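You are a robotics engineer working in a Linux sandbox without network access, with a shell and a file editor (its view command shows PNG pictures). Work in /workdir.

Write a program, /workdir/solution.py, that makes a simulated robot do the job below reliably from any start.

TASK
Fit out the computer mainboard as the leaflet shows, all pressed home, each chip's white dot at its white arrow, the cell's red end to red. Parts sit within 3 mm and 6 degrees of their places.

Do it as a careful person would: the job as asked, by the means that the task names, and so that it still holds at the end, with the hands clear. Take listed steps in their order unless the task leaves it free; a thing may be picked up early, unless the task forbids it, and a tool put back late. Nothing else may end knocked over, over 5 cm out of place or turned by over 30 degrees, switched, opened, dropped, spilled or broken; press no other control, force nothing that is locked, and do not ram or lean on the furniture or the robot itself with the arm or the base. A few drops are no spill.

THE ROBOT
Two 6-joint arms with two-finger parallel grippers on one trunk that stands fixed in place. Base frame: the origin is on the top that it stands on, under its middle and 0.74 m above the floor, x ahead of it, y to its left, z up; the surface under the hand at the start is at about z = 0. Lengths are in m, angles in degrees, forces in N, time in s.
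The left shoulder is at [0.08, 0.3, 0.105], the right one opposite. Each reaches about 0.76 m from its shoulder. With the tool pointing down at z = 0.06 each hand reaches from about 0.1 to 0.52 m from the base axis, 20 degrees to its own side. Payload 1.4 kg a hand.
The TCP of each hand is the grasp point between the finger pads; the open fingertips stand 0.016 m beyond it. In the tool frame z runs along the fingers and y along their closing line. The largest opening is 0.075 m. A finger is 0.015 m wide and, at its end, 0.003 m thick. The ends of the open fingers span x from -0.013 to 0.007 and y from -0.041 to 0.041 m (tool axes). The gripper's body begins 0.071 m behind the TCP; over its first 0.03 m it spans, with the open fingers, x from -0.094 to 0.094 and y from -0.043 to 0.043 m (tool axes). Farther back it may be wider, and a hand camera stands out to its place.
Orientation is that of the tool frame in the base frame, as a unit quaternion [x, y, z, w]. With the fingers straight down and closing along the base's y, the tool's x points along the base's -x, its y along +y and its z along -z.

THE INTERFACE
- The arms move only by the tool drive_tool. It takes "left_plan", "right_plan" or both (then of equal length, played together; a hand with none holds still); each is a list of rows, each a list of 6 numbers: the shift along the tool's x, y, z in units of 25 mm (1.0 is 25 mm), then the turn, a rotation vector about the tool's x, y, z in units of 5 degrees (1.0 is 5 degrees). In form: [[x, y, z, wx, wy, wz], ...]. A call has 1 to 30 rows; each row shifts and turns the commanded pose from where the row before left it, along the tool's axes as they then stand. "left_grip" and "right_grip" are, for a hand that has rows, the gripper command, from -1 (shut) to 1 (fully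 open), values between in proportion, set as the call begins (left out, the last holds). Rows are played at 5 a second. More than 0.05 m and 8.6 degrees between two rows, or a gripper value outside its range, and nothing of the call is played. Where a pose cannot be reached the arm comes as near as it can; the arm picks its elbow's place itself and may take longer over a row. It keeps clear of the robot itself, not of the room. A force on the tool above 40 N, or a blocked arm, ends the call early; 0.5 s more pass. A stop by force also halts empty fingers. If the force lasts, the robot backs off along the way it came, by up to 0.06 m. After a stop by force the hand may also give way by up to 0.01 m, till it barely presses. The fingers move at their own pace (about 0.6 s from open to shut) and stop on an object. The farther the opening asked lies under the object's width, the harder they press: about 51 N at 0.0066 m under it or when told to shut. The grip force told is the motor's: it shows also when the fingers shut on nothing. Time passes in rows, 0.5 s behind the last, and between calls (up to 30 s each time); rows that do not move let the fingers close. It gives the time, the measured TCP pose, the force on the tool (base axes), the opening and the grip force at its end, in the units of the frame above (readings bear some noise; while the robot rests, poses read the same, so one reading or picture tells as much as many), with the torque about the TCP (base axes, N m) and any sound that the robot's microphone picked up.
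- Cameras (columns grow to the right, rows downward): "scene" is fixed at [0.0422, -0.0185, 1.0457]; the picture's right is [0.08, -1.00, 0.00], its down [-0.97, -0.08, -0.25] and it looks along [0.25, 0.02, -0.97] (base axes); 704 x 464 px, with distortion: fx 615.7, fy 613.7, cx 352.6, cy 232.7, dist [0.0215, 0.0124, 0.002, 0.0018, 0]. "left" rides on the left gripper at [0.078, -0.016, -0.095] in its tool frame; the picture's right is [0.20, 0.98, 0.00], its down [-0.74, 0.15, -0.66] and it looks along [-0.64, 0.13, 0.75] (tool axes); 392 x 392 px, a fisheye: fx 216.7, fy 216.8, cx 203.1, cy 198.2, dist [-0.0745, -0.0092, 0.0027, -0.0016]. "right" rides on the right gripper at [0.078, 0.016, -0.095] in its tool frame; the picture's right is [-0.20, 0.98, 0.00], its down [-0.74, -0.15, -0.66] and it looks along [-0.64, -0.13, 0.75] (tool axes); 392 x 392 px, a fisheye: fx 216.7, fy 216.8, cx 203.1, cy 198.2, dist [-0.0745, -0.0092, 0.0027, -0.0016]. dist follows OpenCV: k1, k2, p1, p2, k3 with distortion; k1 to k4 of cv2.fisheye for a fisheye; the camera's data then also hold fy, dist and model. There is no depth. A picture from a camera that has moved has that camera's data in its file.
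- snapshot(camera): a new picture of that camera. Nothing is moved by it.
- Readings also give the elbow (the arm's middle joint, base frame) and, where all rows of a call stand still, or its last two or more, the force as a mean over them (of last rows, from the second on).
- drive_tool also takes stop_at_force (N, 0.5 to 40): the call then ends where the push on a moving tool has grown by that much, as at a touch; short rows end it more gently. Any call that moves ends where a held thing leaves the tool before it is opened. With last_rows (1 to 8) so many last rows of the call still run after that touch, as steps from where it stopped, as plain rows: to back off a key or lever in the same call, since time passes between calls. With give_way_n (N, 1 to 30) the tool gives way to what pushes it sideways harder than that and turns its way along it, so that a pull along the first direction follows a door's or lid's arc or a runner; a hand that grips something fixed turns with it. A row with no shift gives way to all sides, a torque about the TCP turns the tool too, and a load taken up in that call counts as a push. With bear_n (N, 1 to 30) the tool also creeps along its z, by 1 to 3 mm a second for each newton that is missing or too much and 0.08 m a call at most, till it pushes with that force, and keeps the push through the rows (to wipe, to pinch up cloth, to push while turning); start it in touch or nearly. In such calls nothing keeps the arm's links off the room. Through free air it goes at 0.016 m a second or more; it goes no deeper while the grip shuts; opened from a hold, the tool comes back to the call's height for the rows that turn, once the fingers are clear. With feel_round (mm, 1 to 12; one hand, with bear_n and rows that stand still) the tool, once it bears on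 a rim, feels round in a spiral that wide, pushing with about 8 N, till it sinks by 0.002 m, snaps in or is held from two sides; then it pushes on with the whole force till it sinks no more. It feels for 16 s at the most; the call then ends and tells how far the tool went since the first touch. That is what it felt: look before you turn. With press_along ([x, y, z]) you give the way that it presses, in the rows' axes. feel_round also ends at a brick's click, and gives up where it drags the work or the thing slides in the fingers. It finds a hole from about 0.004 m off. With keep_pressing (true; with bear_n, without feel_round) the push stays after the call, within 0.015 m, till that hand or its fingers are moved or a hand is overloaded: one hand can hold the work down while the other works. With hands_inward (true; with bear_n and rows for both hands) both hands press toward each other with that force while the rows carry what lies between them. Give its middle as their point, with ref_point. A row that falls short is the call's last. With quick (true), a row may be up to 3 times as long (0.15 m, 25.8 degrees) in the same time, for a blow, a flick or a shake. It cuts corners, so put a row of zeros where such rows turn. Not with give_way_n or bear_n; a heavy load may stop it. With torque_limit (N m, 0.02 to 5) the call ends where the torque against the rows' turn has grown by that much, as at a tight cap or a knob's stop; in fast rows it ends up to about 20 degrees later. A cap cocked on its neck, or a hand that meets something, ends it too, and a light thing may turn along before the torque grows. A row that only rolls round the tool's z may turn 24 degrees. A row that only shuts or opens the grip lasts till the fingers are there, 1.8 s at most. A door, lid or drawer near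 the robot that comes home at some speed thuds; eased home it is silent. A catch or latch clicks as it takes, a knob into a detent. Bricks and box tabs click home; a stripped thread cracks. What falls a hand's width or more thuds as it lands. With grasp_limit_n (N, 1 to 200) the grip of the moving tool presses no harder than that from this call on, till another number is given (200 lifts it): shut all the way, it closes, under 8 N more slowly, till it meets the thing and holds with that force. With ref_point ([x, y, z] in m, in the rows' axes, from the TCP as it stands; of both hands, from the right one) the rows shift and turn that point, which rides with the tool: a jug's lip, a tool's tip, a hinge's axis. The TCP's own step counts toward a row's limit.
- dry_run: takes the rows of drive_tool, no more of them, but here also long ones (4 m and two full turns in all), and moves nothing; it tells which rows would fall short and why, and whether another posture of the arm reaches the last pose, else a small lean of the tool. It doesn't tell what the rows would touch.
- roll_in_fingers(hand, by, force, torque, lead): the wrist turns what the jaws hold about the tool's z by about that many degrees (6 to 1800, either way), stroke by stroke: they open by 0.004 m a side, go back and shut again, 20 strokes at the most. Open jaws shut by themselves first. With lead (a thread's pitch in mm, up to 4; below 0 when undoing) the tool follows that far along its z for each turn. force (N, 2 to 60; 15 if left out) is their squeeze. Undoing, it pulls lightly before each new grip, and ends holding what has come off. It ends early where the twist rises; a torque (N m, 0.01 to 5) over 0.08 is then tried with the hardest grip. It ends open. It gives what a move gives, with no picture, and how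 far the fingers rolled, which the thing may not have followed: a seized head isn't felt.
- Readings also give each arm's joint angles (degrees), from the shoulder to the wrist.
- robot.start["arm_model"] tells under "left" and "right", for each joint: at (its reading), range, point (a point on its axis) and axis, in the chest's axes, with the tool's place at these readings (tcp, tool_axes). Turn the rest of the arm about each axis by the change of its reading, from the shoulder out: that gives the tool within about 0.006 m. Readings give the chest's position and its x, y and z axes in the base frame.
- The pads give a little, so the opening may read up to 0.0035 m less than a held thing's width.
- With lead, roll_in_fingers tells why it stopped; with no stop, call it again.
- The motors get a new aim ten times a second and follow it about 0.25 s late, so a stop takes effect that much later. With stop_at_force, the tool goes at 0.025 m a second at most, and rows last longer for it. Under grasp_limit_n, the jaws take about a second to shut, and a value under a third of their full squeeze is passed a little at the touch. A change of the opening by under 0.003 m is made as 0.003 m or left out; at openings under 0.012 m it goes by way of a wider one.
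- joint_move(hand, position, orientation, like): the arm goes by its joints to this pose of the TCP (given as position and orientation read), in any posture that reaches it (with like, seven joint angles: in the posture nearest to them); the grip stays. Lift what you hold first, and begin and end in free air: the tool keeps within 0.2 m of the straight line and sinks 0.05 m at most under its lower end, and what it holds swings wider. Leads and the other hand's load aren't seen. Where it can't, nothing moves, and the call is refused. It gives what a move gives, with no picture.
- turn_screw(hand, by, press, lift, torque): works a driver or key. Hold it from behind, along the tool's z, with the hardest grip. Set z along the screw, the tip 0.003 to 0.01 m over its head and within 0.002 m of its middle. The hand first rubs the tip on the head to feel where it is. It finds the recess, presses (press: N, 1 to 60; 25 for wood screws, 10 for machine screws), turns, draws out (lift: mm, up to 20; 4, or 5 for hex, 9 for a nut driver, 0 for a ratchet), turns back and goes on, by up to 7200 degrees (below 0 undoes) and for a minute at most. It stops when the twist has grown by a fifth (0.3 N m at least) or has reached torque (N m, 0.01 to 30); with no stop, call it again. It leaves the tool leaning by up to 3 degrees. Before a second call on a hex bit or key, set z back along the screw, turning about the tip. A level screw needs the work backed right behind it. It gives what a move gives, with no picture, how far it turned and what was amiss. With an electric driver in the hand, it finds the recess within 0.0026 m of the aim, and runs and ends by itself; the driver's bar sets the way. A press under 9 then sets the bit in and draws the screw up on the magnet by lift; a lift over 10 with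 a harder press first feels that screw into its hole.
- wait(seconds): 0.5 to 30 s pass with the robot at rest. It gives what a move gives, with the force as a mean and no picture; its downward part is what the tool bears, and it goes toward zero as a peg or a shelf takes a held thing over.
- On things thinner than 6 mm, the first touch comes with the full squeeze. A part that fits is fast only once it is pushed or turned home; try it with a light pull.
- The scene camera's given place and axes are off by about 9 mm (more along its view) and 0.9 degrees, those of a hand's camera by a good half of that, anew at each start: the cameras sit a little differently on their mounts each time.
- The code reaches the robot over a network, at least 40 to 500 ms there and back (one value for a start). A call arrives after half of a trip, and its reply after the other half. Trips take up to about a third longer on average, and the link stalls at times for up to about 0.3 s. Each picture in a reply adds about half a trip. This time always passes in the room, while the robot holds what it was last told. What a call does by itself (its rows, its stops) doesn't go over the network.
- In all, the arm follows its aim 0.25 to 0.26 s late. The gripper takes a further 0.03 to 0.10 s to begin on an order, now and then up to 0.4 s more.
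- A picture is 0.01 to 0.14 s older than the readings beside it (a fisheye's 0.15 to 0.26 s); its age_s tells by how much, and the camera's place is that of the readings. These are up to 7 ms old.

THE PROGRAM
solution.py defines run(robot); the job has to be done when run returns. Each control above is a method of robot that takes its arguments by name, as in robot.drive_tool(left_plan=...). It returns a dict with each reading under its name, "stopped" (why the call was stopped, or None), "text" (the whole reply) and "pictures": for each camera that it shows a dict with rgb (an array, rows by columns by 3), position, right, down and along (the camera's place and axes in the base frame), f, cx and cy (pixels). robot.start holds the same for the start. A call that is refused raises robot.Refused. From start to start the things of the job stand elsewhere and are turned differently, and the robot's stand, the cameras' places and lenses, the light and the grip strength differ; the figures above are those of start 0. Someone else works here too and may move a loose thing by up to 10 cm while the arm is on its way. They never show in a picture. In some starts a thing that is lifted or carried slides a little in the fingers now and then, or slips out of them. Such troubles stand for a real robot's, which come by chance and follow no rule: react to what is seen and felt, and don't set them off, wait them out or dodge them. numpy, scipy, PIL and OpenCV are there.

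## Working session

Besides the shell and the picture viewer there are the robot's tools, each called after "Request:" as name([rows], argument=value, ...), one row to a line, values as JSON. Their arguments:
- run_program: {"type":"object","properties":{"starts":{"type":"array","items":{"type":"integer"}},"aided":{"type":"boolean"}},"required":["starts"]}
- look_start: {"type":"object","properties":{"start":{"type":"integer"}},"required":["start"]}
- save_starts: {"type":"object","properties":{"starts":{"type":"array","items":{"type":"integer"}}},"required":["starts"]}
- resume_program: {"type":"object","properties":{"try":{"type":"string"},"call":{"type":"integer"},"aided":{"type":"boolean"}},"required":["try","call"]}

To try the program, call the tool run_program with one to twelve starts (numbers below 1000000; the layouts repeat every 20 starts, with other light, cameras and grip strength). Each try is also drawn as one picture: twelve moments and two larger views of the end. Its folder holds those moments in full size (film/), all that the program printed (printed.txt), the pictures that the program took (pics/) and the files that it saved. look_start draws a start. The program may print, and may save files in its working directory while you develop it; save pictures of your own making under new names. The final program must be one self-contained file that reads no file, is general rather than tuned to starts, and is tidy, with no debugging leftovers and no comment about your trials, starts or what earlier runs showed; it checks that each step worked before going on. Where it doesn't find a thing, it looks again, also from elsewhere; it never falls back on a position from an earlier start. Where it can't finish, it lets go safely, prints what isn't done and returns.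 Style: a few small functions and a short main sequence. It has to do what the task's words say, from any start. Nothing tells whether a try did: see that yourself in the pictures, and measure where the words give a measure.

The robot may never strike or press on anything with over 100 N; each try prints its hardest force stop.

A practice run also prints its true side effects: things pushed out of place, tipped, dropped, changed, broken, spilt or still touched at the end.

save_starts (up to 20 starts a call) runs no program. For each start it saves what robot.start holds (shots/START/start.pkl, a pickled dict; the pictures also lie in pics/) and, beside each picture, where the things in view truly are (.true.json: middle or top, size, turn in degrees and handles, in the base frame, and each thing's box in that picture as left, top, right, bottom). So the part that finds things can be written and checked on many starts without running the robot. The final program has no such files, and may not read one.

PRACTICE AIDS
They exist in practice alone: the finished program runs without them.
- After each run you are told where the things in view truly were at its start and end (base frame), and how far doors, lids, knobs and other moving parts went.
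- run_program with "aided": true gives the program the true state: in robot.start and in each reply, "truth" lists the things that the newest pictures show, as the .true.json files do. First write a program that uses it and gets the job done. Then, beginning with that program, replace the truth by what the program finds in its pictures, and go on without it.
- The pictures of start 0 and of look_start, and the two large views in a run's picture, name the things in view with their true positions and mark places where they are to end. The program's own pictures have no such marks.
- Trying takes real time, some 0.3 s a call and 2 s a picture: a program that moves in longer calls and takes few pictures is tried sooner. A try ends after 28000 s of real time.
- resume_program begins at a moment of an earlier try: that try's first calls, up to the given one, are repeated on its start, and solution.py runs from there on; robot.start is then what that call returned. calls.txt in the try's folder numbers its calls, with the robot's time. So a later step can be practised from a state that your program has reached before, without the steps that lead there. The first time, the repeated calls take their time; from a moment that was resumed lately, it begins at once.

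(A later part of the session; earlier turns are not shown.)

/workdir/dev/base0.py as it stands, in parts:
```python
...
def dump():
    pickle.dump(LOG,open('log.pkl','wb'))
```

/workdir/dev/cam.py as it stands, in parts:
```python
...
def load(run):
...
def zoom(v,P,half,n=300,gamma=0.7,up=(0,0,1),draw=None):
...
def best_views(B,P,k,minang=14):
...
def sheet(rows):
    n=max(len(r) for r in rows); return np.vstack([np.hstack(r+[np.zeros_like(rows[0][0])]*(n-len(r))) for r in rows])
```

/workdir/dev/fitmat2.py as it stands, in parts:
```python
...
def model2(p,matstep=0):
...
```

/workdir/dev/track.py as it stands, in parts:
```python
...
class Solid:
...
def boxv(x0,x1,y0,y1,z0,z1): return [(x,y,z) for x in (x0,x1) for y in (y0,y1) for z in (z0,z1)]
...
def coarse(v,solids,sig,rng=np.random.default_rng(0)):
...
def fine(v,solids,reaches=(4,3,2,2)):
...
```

View /workdir/tmp/a.png

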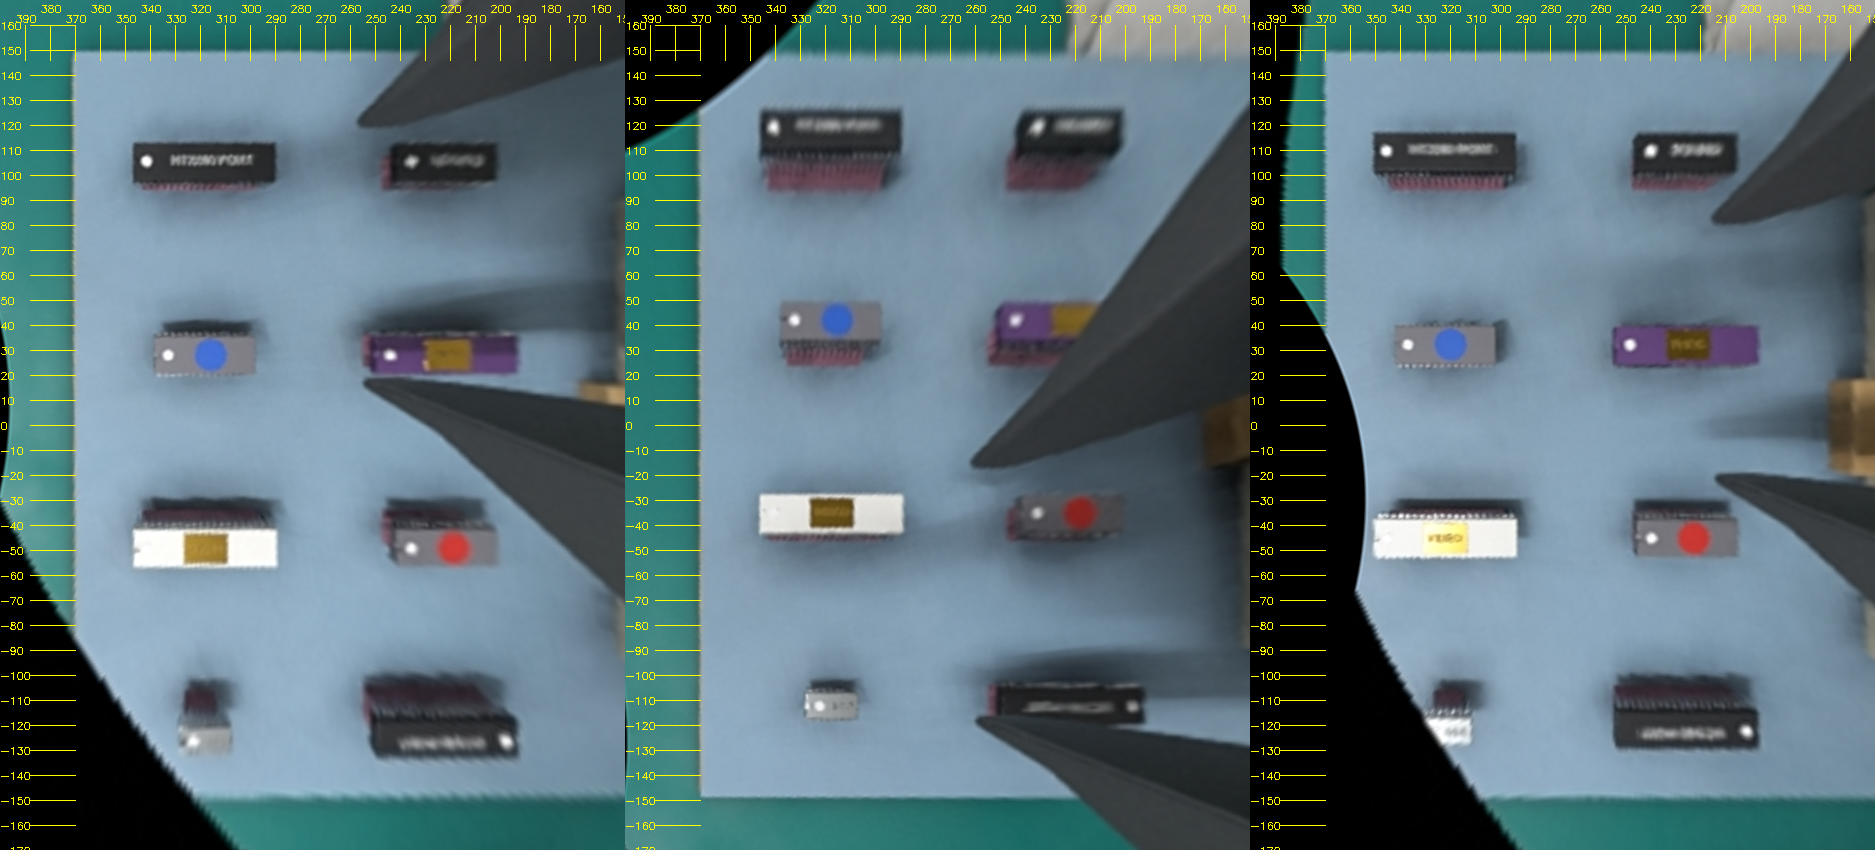

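```bash
cd /workdir; cat > dev/fitmat3.py <<'E'
import sys; sys.path.insert(0,'dev')
from fitmat2 import *
V,p=pickle.load(open('tmp/V3.pkl','rb'))
p.update(zb=27,xa=48,xb=0,xc=-48,y1=108,y2=30,y3=116,y4=56,y5=-4,y6=-30,y7=108,y8=30,mx0=0,mdx=22,my0=-47.2,my1=-142.7,matx=150,maty=370,cx=30,cdx=70,cy=232,cdy=88,dx0=40.8,dx1=67.3,dy0=-98.1,dy1=-140.5,ry0=-82,ry1=-84)
def model3(p):
    S=model2(p,4); g=type('P',(),p)
    S.append((boxv(g.kx0,g.kx1,g.ky0,g.ky1,14,g.kz),(200,130,160),1.5)); S.append((boxv(g.kx2,g.kx0,g.ky0,g.ky2,14,g.kz),(200,130,160),1.5))
    return S
if __name__=='__main__':
    S=[Solid(*s) for s in model2(p,4)]
    for v in V:
        v['R'],v['t']=v['R0'],v['t0']; coarse(v,S,np.r_[[0.035]*3,[5]*3]); v['q']=fine(v,S)
    print(np.round([v['q'][0] for v in V if v['side']=='right'],2))
    pickle.dump((V,p),open('tmp/V4.pkl','wb'))
    B=[v for v in V if v['q'][0]>0.55]
    rows=[]
    for P,h in (((114,-235,27),22),((119,-320,24),24),((-3,-255,24),52),((-81,-255,24),52),((70,-315,16),24),((-40,232,24),26)):
        rows.append([zoom(v,P,h,n=300,gamma=0.65) for v in best_views(B,P,6,20)])
    cv2.imwrite('tmp/a.png',sheet(rows))
E
time python3 dev/fitmat3.py
```

```text
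[0.7  0.49 0.76 0.66 0.68 0.45 0.45 0.64 0.59 0.67 0.75 0.79 0.64 0.61 0.83 0.54 0.58 0.54 0.82 0.95 0.84 0.83 0.74 0.51 0.44 0.41 0.78 0.61 0.72 0.18 0.15 0.61 0.69
 0.65 0.74 0.6  1.   0.74 0.67 0.9  0.91 0.9  0.92 0.86 0.93 0.87 0.76 0.76 0.78 0.76 0.82 0.52 0.63 0.58 0.76 1.   0.85 0.81 0.85 0.59 0.63 0.58 0.83 0.76 0.68 0.79
 0.99 0.69 0.82 0.76 0.79 0.72 1.   0.88 0.78 0.95 0.96 0.9  0.82 0.87 0.89 0.93 0.82 0.74 0.83 0.68 0.67 0.68 0.7  0.68 0.74 0.7  0.67 0.8  0.84 0.73 0.71 0.78 0.81
 0.8  0.82 0.8  0.8  0.72 0.79 0.79 0.77 0.81 0.71 0.66 0.65]
real	0m57.858s
user	0m55.516s
sys	0m3.998s
```

View /workdir/tmp/a.png

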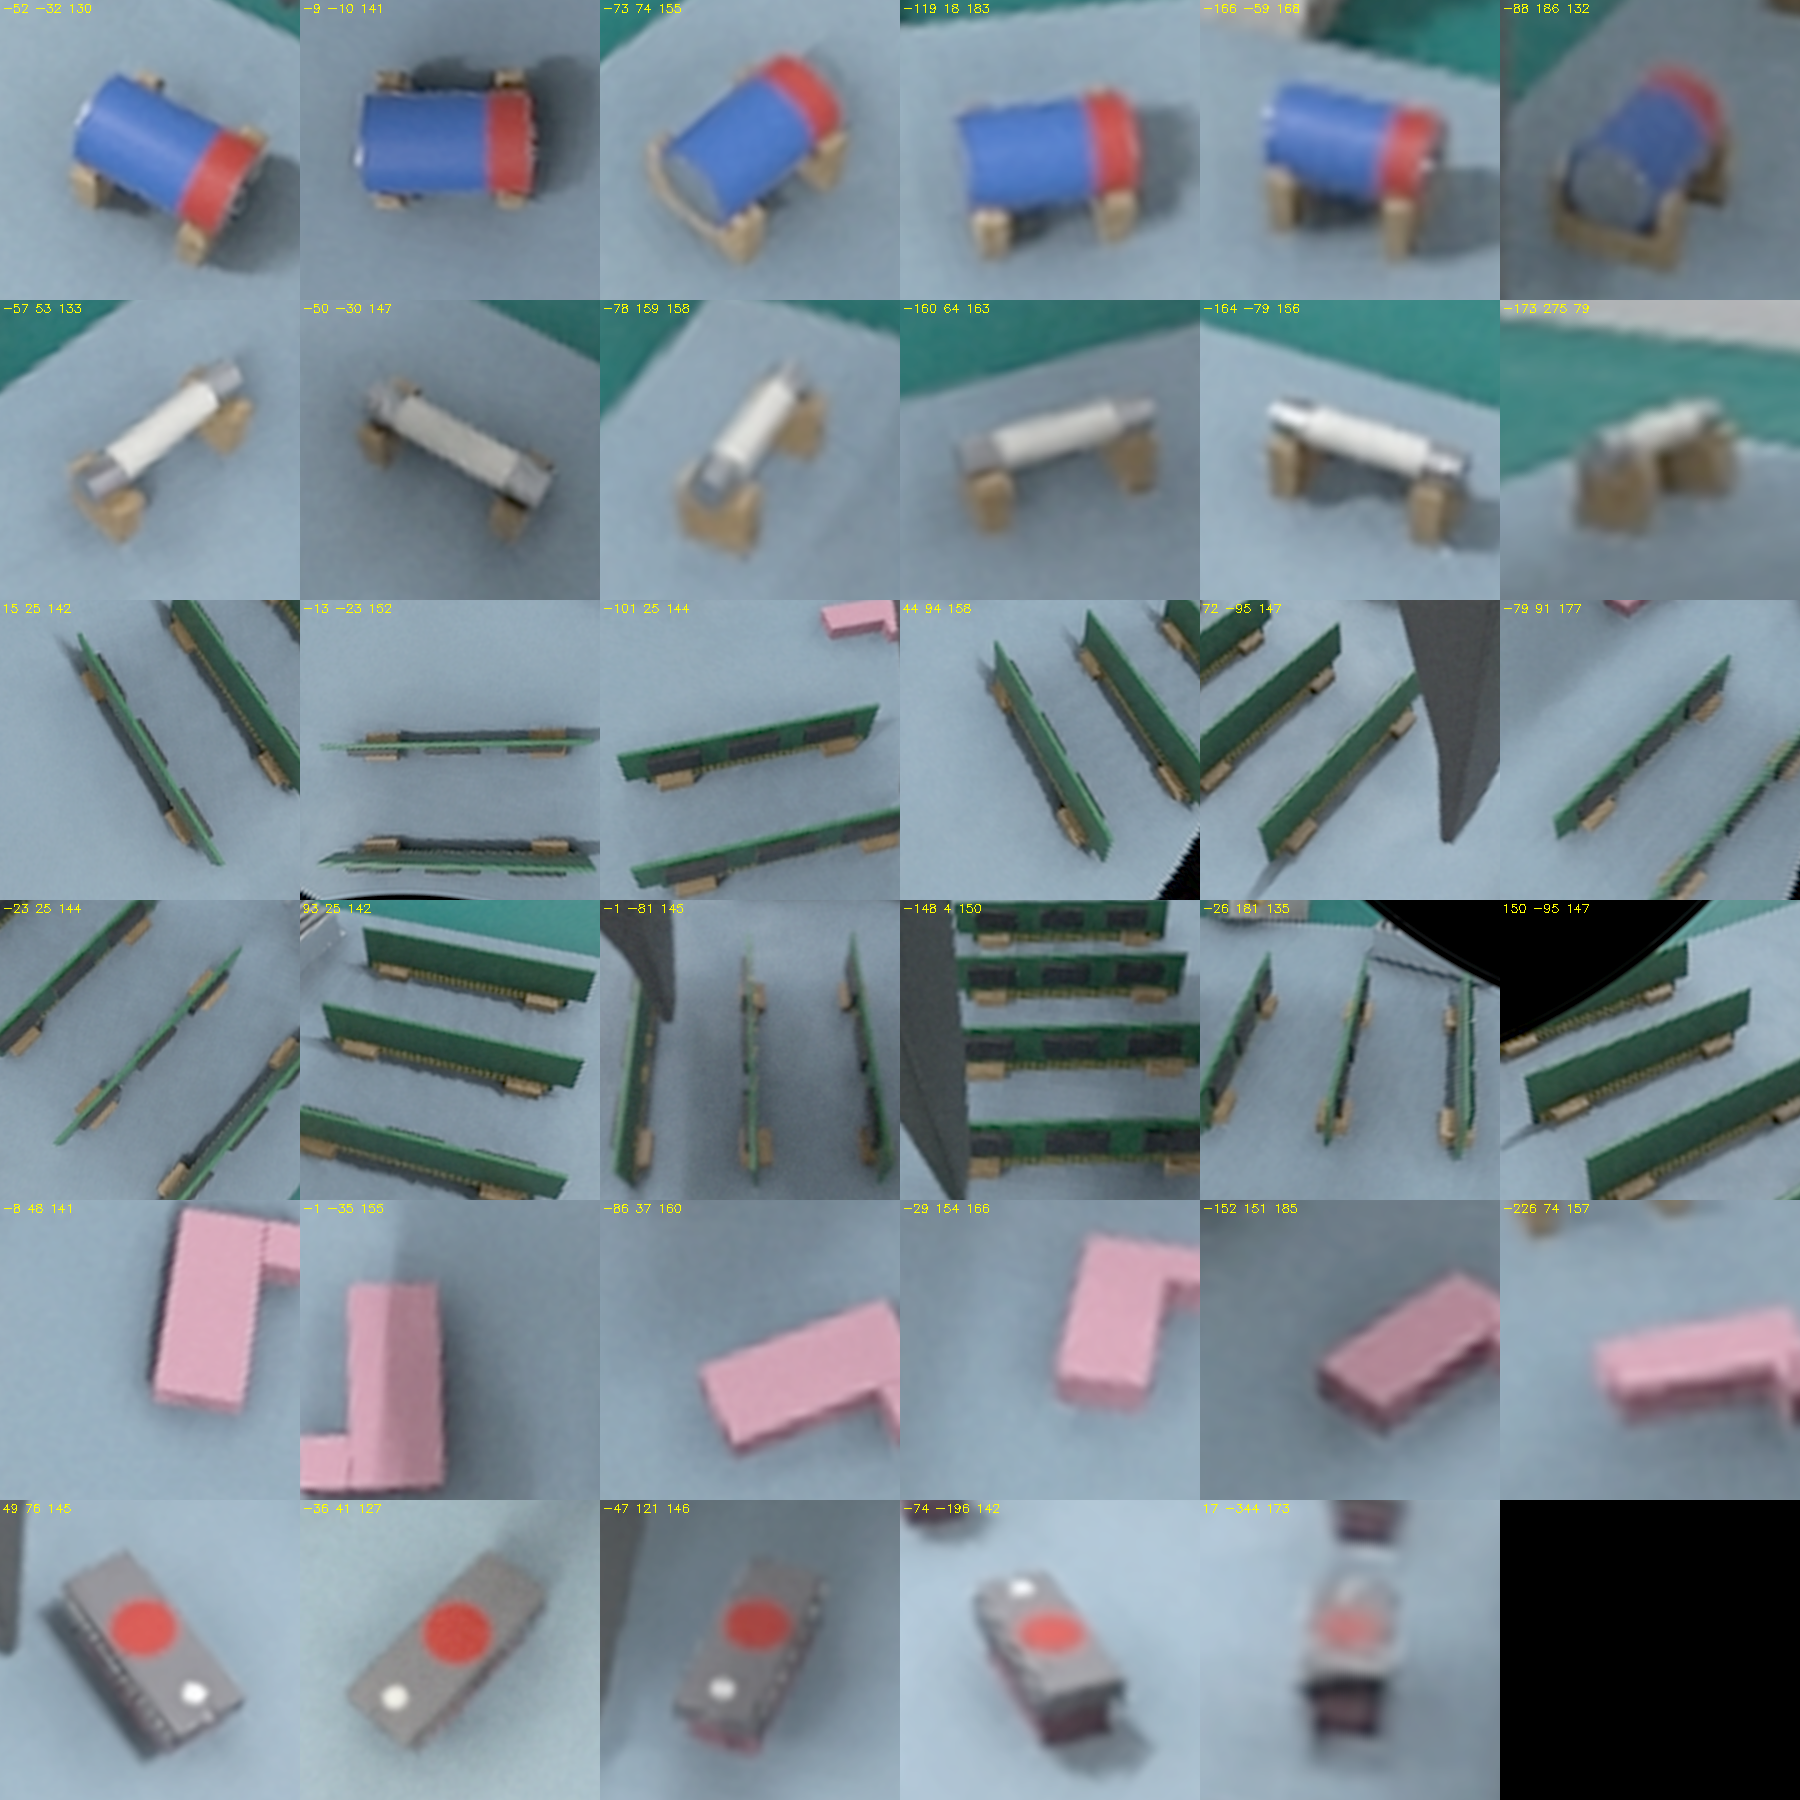

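```bash
cd /workdir; ls; ls dev tmp runs | head -120; wc -l dev/*.py
```

```text
dev
pics
runs
shots
solution.py
start0
tmp
dev:
ba.py
base0.py
cam.py
ex1.py
ex2.py
ex3.py
fitboard.py
fitmat.py
fitmat2.py
fitmat3.py
kin.py
mont.py
mosaic.py
track.py

runs:
002_start1
003_start0
004_start14
004_start18
005_start14

tmp:
BA.pkl
BA2.pkl
BA3.pkl
V2.pkl
V3.pkl
V4.pkl
V_all.pkl
a.png
b.png
l0.png
l1.png
l10.png
l11.png
l12.png
l13.png
l14.png
l15.png
l16.png
l17.png
l18.png
l19.png
l2.png
l3.png
l4.png
l5.png
l6.png
l7.png
l8.png
l9.png
m0.png
m1.png
m2.png
m3.png
m4.png
mont.py
r0.png
r1.png
r10.png
r11.png
r12.png
r13.png
r14.png
r15.png
r16.png
r17.png
r18.png
r19.png
r2.png
r3.png
r4.png
r5.png
r6.png
r7.png
r8.png
r9.png
tr.py
   76 dev/ba.py
   45 dev/base0.py
   61 dev/cam.py
   21 dev/ex1.py
   25 dev/ex2.py
   23 dev/ex3.py
   65 dev/fitboard.py
   26 dev/fitmat.py
   29 dev/fitmat2.py
   19 dev/fitmat3.py
   26 dev/kin.py
   10 dev/mont.py
   23 dev/mosaic.py
   94 dev/track.py
  543 total
```

```bash
cd /workdir/dev; cat kin.py base0.py cam.py track.py
```

```text
import numpy as np
from scipy.spatial.transform import Rotation as Rot
class Kin:
    def __init__(s, start, side):
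        m=start['arm_model'][side]; use=[i for i,a in enumerate(m['axis']) if any(a)]
        s.use=use
        s.at=np.radians(m['at'])[use]; s.lim=np.radians(m['range'])[use]
        s.pt=np.array(m['point'])[use]+start['chest position']; s.ax=np.array(m['axis'])[use]; s.ax/=np.linalg.norm(s.ax,axis=1)[:,None]
        s.p0=np.array(m['tcp'])+start['chest position']; s.R0=Rot.from_matrix(np.array(m['tool_axes']).T).as_matrix()
    def fk(s,q):
        R=np.eye(3); t=np.zeros(3); A=[];P=[]
        for a,p,d in zip(s.ax,s.pt,q-s.at):
            A.append(R@a); P.append(R@p+t)
            Q=Rot.from_rotvec(a*d).as_matrix()
            t=R@(p-Q@p)+t; R=R@Q
        p=R@s.p0+t; A=np.array(A); P=np.array(P)
        return p,R@s.R0,np.vstack([np.cross(A,p-P).T,A.T])
    def ik(s,p,R,q):
        q=q.copy()
        for _ in range(40):
            pp,RR,J=s.fk(q)
            e=np.r_[p-pp,Rot.from_matrix(R@RR.T).as_rotvec()]
            if abs(e).max()<1e-5: return q
            d=np.linalg.solve(J.T@J+1e-5*np.eye(6),J.T@e)
            q+=d*min(1,0.4/abs(d).max())
        return None
import numpy as np, cv2, pickle, time
from scipy.spatial.transform import Rotation as Rot
np.set_printoptions(precision=4, suppress=True, linewidth=160)
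DOWN = np.diag([-1.0, 1.0, -1.0])
def down(yaw, pitch=0.0, roll=0.0):
    return Rot.from_euler('z', yaw, degrees=True).as_matrix() @ DOWN @ Rot.from_euler('yx', [pitch, roll], degrees=True).as_matrix()
LOG=[]
class Arm:
    def __init__(s, robot, side):
        s.robot, s.side = robot, side
        s.take(robot.start)
        s.cp, s.cR = s.p.copy(), s.R.copy()
        s.K=Kin(robot.start,side)
    def take(s, r):
        s.r = r
        s.p = np.array(r[s.side+'_position']); s.R = Rot.from_quat(r[s.side+'_orientation']).as_matrix()
    def rows(s, p, R, step=0.03, ang=8.0, hold=0):
        rv = Rot.from_matrix(s.cR.T @ R).as_rotvec()
        n = int(max(1, np.ceil(np.linalg.norm(p-s.cp)/step), np.ceil(np.degrees(np.linalg.norm(rv))/ang)))
        out=[]
        for i in range(n):
            Ri = s.cR @ Rot.from_rotvec(rv*i/n).as_matrix()
            out.append(list(Ri.T@(p-s.cp)/n/0.025)+list(np.degrees(rv)/n/5))
        return [[float(v) for v in r] for r in out]+[[0.]*6]*hold
    def move(s, p, R, grip=None, step=0.03, hold=2, **kw):
        p=np.array(p,float)
        rows=s.rows(p,R,step,hold=hold)
        q=s.K.ik(p,R,np.radians(s.r[s.side+'_joint angles'])[s.K.use])
        if q is None or (q<s.K.lim[:,0]).any() or (q>s.K.lim[:,1]).any():
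            print('skip',p); return None
        if grip is not None: kw[s.side+'_grip']=grip
        for i in range(0,len(rows),30):
            r=s.robot.drive_tool(**{s.side+'_plan':rows[i:i+30]},**kw)
        s.cp,s.cR=p,R
        s.take(r)
        if 'out of reach' in r['text'] or r['stopped']:
            s.cp,s.cR=s.p.copy(),s.R.copy(); print('resync',p,r['text'][-300:].split('\n')[-3:])
        LOG.append(dict(kind='move',side=s.side,cp=p,cR=R,r=r))
        return r
    def snap(s, cam=None):
        r=s.robot.snapshot(camera=cam or s.side)
        LOG.append(dict(kind='snap',side=s.side,cp=s.cp,cR=s.cR,r=r))
        return r
def dump():
    pickle.dump(LOG,open('log.pkl','wb'))
import numpy as np, cv2, pickle
from scipy.spatial.transform import Rotation as Rot
np.set_printoptions(precision=3,suppress=True,linewidth=170)
F=np.array([216.7,216.8]); C=np.array([203.1,198.2]); D=np.array([-0.0745,-0.0092,0.0027,-0.0016])
def proj(P):
    r=np.hypot(P[...,0],P[...,1])+1e-12; th=np.arctan2(r,P[...,2]); t2=th*th
    d=th*(1+t2*(D[0]+t2*(D[1]+t2*(D[2]+t2*D[3]))))
    return P[...,:2]*(d/r)[...,None]*F+C
_th=np.linspace(0,1.4,2000); _d=_th*(1+_th**2*(D[0]+_th**2*(D[1]+_th**2*(D[2]+_th**2*D[3]))))
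def rays(uv):
    m=(uv-C)/F; d=np.linalg.norm(m,axis=-1)+1e-12; th=np.interp(d,_d,_th)
    return np.concatenate([m*(np.sin(th)/d)[...,None],np.cos(th)[...,None]],-1)
def pose_of(p):
    R=Rot.from_matrix(np.array([p['right'],p['down'],p['along']]).T).as_matrix()
    return R,np.array(p['position'])*1000-np.array([363,26,0])
def load(run):
    L=pickle.load(open(f'runs/{run}/log.pkl','rb')); out=[]; last=None
    for e in L:
        if e['kind']=='move': last=e['r']
        else:
            for c,p in e['r']['pictures'].items():
                if c=='scene': continue
                R,t=pose_of(p); out.append(dict(run=run,side=c,rgb=p['rgb'],R=R,t=t,open=last[c+'_opening'],r=last))
    return out
def ortho(v,z,x0,x1,y0,y1,res,img=None,interp=cv2.INTER_CUBIC):
    xs=np.arange(x1,x0,-res); ys=np.arange(y1,y0,-res)
    P=np.stack([*np.meshgrid(xs,ys,indexing='ij'),np.full((len(xs),len(ys)),float(z))],-1)
    Q=(P-v['t'])@v['R']; uv=proj(Q).astype(np.float32)
    bad=(Q[...,2]<0.3*np.linalg.norm(Q,axis=-1)); uv[bad]=-10
    return cv2.remap(v['rgb'] if img is None else img,uv[...,0],uv[...,1],interp),uv,Q
def grip_mask(side,run_views):
    g=np.median([v['rgb'].max(2) for v in run_views],0); s=np.percentile([v['rgb'].max(2) for v in run_views],85,axis=0)
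    return cv2.dilate((s<95).astype(np.uint8),np.ones((9,9),np.uint8))
def zoom(v,P,half,n=300,gamma=0.7,up=(0,0,1),draw=None):
    d=np.array(P,float)-v['t']; L=np.linalg.norm(d); d/=L
    r=np.cross(d,up); 
    if np.linalg.norm(r)<0.2: r=np.cross(d,[1,0,0])
    r/=np.linalg.norm(r); w=np.cross(d,r)
    g=np.linspace(-half,half,n); W=d*L+g[None,:,None]*r+g[:,None,None]*w
    uv=proj(W@v['R']).astype(np.float32)
    im=cv2.remap(v['rgb'],uv[...,0],uv[...,1],cv2.INTER_LANCZOS4)
    im=(255*(im/255.)**gamma).astype(np.uint8)[...,::-1].copy()
    if draw is not None:
        Q=draw-v['t']; s=L/(Q@d); x=(Q@r*s+half)/(2*half)*(n-1); y=(Q@w*s+half)/(2*half)*(n-1)
        for a,b,k in zip(x,y,s):
            if k>0 and 0<=a<n-1 and 0<=b<n-1: im[int(round(b)),int(round(a))]=(255,0,255)
    cv2.putText(im,'%.0f %.0f %.0f'%tuple(v['t']-P),(2,12),0,.4,(0,255,255),1)
    return im
def best_views(B,P,k,minang=14):
    c=[]
    for v in B:
        Q=(np.array(P,float)-v['t'])@v['R']; uv=proj(Q)
        if Q[2]<0.62*np.linalg.norm(Q) or uv.min()<15 or uv.max()>377 or v['mask'][int(uv[1])-12:int(uv[1])+12,int(uv[0])-12:int(uv[0])+12].any(): continue
        c.append((np.linalg.norm(Q)*(1 if (v['run'],v['side']) in (('003_start0','left'),('005_start14','right'),('004_start14','right')) else 1.25),v))
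    c.sort(key=lambda a:a[0]); out=[]
    for _,v in c:
        d=v['t']-P; d/=np.linalg.norm(d)
        if all(d@e<np.cos(np.radians(minang)) for e,_ in out): out.append((d,v))
    return [v for _,v in out[:k]]
def sheet(rows):
    n=max(len(r) for r in rows); return np.vstack([np.hstack(r+[np.zeros_like(rows[0][0])]*(n-len(r))) for r in rows])
import numpy as np, cv2
from scipy.spatial import ConvexHull
from scipy.spatial.transform import Rotation as Rot
from cam import proj, rays

class Solid:
    def __init__(s, pts, colour, step=2.0):
        s.v=np.array(pts,float); s.colour=np.array(colour,float); s.step=step
        eq=ConvexHull(s.v).equations
        s.planes=eq[np.unique(eq.round(4)+0.0,axis=0,return_index=True)[1]]
        on=abs(s.v@s.planes[:,:3].T+s.planes[:,3])<1e-3
        s.edges=[(i,j) for i in range(len(s.v)) for j in range(i) if (on[i]&on[j]).sum()>=2]
        s.mid=s.v.mean(0); s.radius=np.linalg.norm(s.v-s.mid,axis=1).max()
        a=[]
        for i,j in s.edges:
            L=np.linalg.norm(s.v[i]-s.v[j])
            if step and L>1.4:
                n=max(1,int((L-1.5)/step)); a+=[(i,j,t) for t in 0.5+(np.arange(n)-(n-1)/2)*step/L]
        s.samp=np.array(a).reshape(-1,3)
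def boxv(x0,x1,y0,y1,z0,z1): return [(x,y,z) for x in (x0,x1) for y in (y0,y1) for z in (z0,z1)]
def cast(solids,o,d):
    depth=np.full(len(d),1e4); who=np.full(len(d),-1); face=np.zeros(len(d),int)
    for k,s in enumerate(solids):
        c=s.mid-o; L=np.linalg.norm(c)
        i=np.flatnonzero(d@c>np.sqrt(L*L-s.radius**2)) if L>s.radius else np.arange(len(d))
        if not len(i): continue
        den=d[i]@s.planes[:,:3].T; t=-(s.planes[:,:3]@o+s.planes[:,3])/np.where(abs(den)<1e-9,1e-9,den)
        tin=np.where(den<=-1e-9,t,-1e9); f=tin.argmax(1); tin=tin.max(1); tout=np.where(den>-1e-9,t,1e9).min(1)
        h=(tin<tout)&(tin>0)&(tin<depth[i]); depth[i[h]]=tin[h]; who[i[h]]=k; face[i[h]]=f[h]
    return depth,who,face
def points(solids,sel=None):
    A=[];Bv=[];T=[];K=[]
    for k,s in enumerate(solids):
        i=s.samp[:,:2].astype(int); A.append(s.v[i[:,0]]);Bv.append(s.v[i[:,1]]);T.append(s.samp[:,2]);K.append(np.full(len(i),k))
    A,Bv,T,K=map(np.concatenate,(A,Bv,T,K)); E=Bv-A
    return A+E*T[:,None],E/np.linalg.norm(E,axis=1)[:,None],K
def edges(solids,v,mincon=35,clear=1.6):
    P,E,K=points(solids); R,t=v['R'],v['t']
    Q=(P-t)@R; uv=proj(Q); L=np.linalg.norm(Q,axis=1)
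    ok=(Q[:,2]>0.53*L)&(uv>6).all(1)&(uv<385).all(1)
    idx=np.flatnonzero(ok); idx=idx[v['mask'][uv[idx,1].astype(int),uv[idx,0].astype(int)]==0]
    tg=proj((P[idx]+E[idx]*0.1-t)@R)-uv[idx]; ln=np.linalg.norm(tg,axis=1); n=np.c_[-tg[:,1],tg[:,0]]/(ln[:,None]+1e-9)
    off=np.array([-clear,-0.25,0.25,clear])
    dep,who,face=cast(solids,t,(rays(uv[idx,None]+n[:,None]*off[None,:,None])@R.T).reshape(-1,3))
    dep=dep.reshape(-1,4); who=who.reshape(-1,4); col=np.array([s.colour for s in solids]+[np.full(3,np.nan)])[who]
    own=((who[:,1:3]==K[idx,None])&(abs(dep[:,1:3]-L[idx,None])<3)).any(1)&(dep[:,1:3].min(1)>L[idx]-3)
    dc=col[:,2]-col[:,1]; con=np.linalg.norm(dc,axis=1)
    good=own&(con>mincon)&(np.linalg.norm(col[:,0]-col[:,1],axis=1)<0.3*con)&(np.linalg.norm(col[:,3]-col[:,2],axis=1)<0.3*con)&(ln>0.04)
    return idx[good],uv[idx][good],n[good],dc[good],K[idx][good]

def lin(c): return (np.asarray(c,np.float32)/255)**2.2
def measure(img,uv,n,dc,reach):
    s=np.arange(-reach-2.5,reach+2.51,0.5); tg=np.c_[n[:,1],-n[:,0]]
    pr=0
    for a in (-1,0,1):
        m=(uv[:,None]+tg[:,None]*a+n[:,None]*s[None,:,None]).astype(np.float32)
        pr=pr+cv2.remap(img,m[...,0],m[...,1],cv2.INTER_CUBIC)/3
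    k=np.arange(-4,5)*0.5; k=k*np.exp(-k*k/(2*0.7**2)); k/=(k*np.arange(-4,5)*0.5).sum(); k=k[None].astype(np.float32)
    g=cv2.filter2D(pr,-1,k)[:,4:-4]; s=s[4:-4]
    c=dc/np.linalg.norm(dc,axis=1)[:,None]; al=np.einsum('nkc,nc->nk',g,c)
    sc=al-0.7*np.sqrt(np.maximum((g*g).sum(2)-al*al,0))
    al=np.einsum('nkc,nc->nk',cv2.filter2D(lin(np.maximum(pr,0)),-1,k)[:,4:-4],c)
    pk=(al[:,1:-1]>=al[:,:-2])&(al[:,1:-1]>al[:,2:])
    val=np.where(pk,np.minimum(sc[:,1:-1],0.15*np.linalg.norm(dc,axis=1)[:,None]+0.2*sc[:,1:-1])*np.exp(-0.5*(s[1:-1]/reach)**2),-1)
    j=val.argmax(1)+1; i=np.arange(len(j)); a,b,c=al[i,j-1],al[i,j],al[i,j+1]
    d=s[j]+0.25*(a-c)/np.minimum(a-2*b+c,-1e-9)
    return d,np.where(val.max(1)>0,sc[i,j],0)
def coarse(v,solids,sig,rng=np.random.default_rng(0)):
    P,E,K=points(solids); idx,uv,n,dc,k=edges(solids,v)
    sel=rng.permutation(len(idx))[:300]; idx,uv,n,dc=idx[sel],uv[sel],n[sel],dc[sel]
    Q=(P[idx]-v['t'])@v['R']; c=dc/np.linalg.norm(dc,axis=1)[:,None]
    X=rng.normal(size=(4000,6))*sig
    for blur in (5,4,3,2.5,2,1.5):
        im=cv2.GaussianBlur(v['img'],(0,0),blur); gx=cv2.Sobel(im,-1,1,0)*blur/8; gy=cv2.Sobel(im,-1,0,1)*blur/8
        gx[v['mask']>0]=0; gy[v['mask']>0]=0
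        m=proj((Q[None]-X[:,None,3:])@Rot.from_rotvec(X[:,:3]).as_matrix()).astype(np.float32)
        g=cv2.remap(gx,m[...,0],m[...,1],0)*n[:,:1].astype(np.float32)+cv2.remap(gy,m[...,0],m[...,1],0)*n[:,1:].astype(np.float32)
        al=(g*c).sum(2); sc=np.clip(al-0.5*np.sqrt(np.maximum((g*g).sum(2)-al*al,0)),0,12).mean(1)-0.02*((X/sig)**2).sum(1)
        o=np.argsort(-sc)[:40]; best=X[o[0]]; el=X[o]
        X=np.vstack([el,el[rng.integers(0,10,900)]+0.5*(el[rng.integers(0,40,900)]-el[rng.integers(0,40,900)])+rng.normal(size=(900,6))*sig*0.02*blur])
    v['t']=v['t']+v['R']@best[3:]; v['R']=v['R']@Rot.from_rotvec(best[:3]).as_matrix()
    return sc.max()
def fine(v,solids,reaches=(4,3,2,2)):
    P,E,K=points(solids)
    for reach in reaches:
        idx,uv,n,dc,k=edges(solids,v); d,s=measure(v['img'],uv,n,dc,reach); Q=(P[idx]-v['t'])@v['R']
        G=np.stack([((proj(Q+e*0.01)-uv)*n).sum(1)/0.01 for e in np.eye(3)],1)@v['R'].T; J=np.c_[-np.cross(P[idx]-v['t'],G),-G]
        x=np.zeros(6)
        for kk in (1,0.5,0.3,0.2):
            w=np.clip(s/12,0,1)**2/(1+((d-J@x)/(kk*reach))**2)**2
            H=J.T@(J*w[:,None])+np.diag([3e2]*3+[2e-2]*3); x=np.linalg.solve(H,J.T@(w*d))
        v['R']=Rot.from_rotvec(x[:3]).as_matrix()@v['R']; v['t']=v['t']+x[3:]
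    v['H']=H; good=(abs(d-J@x)<0.7)&(s>3)
    return good.mean(),good.sum()
```

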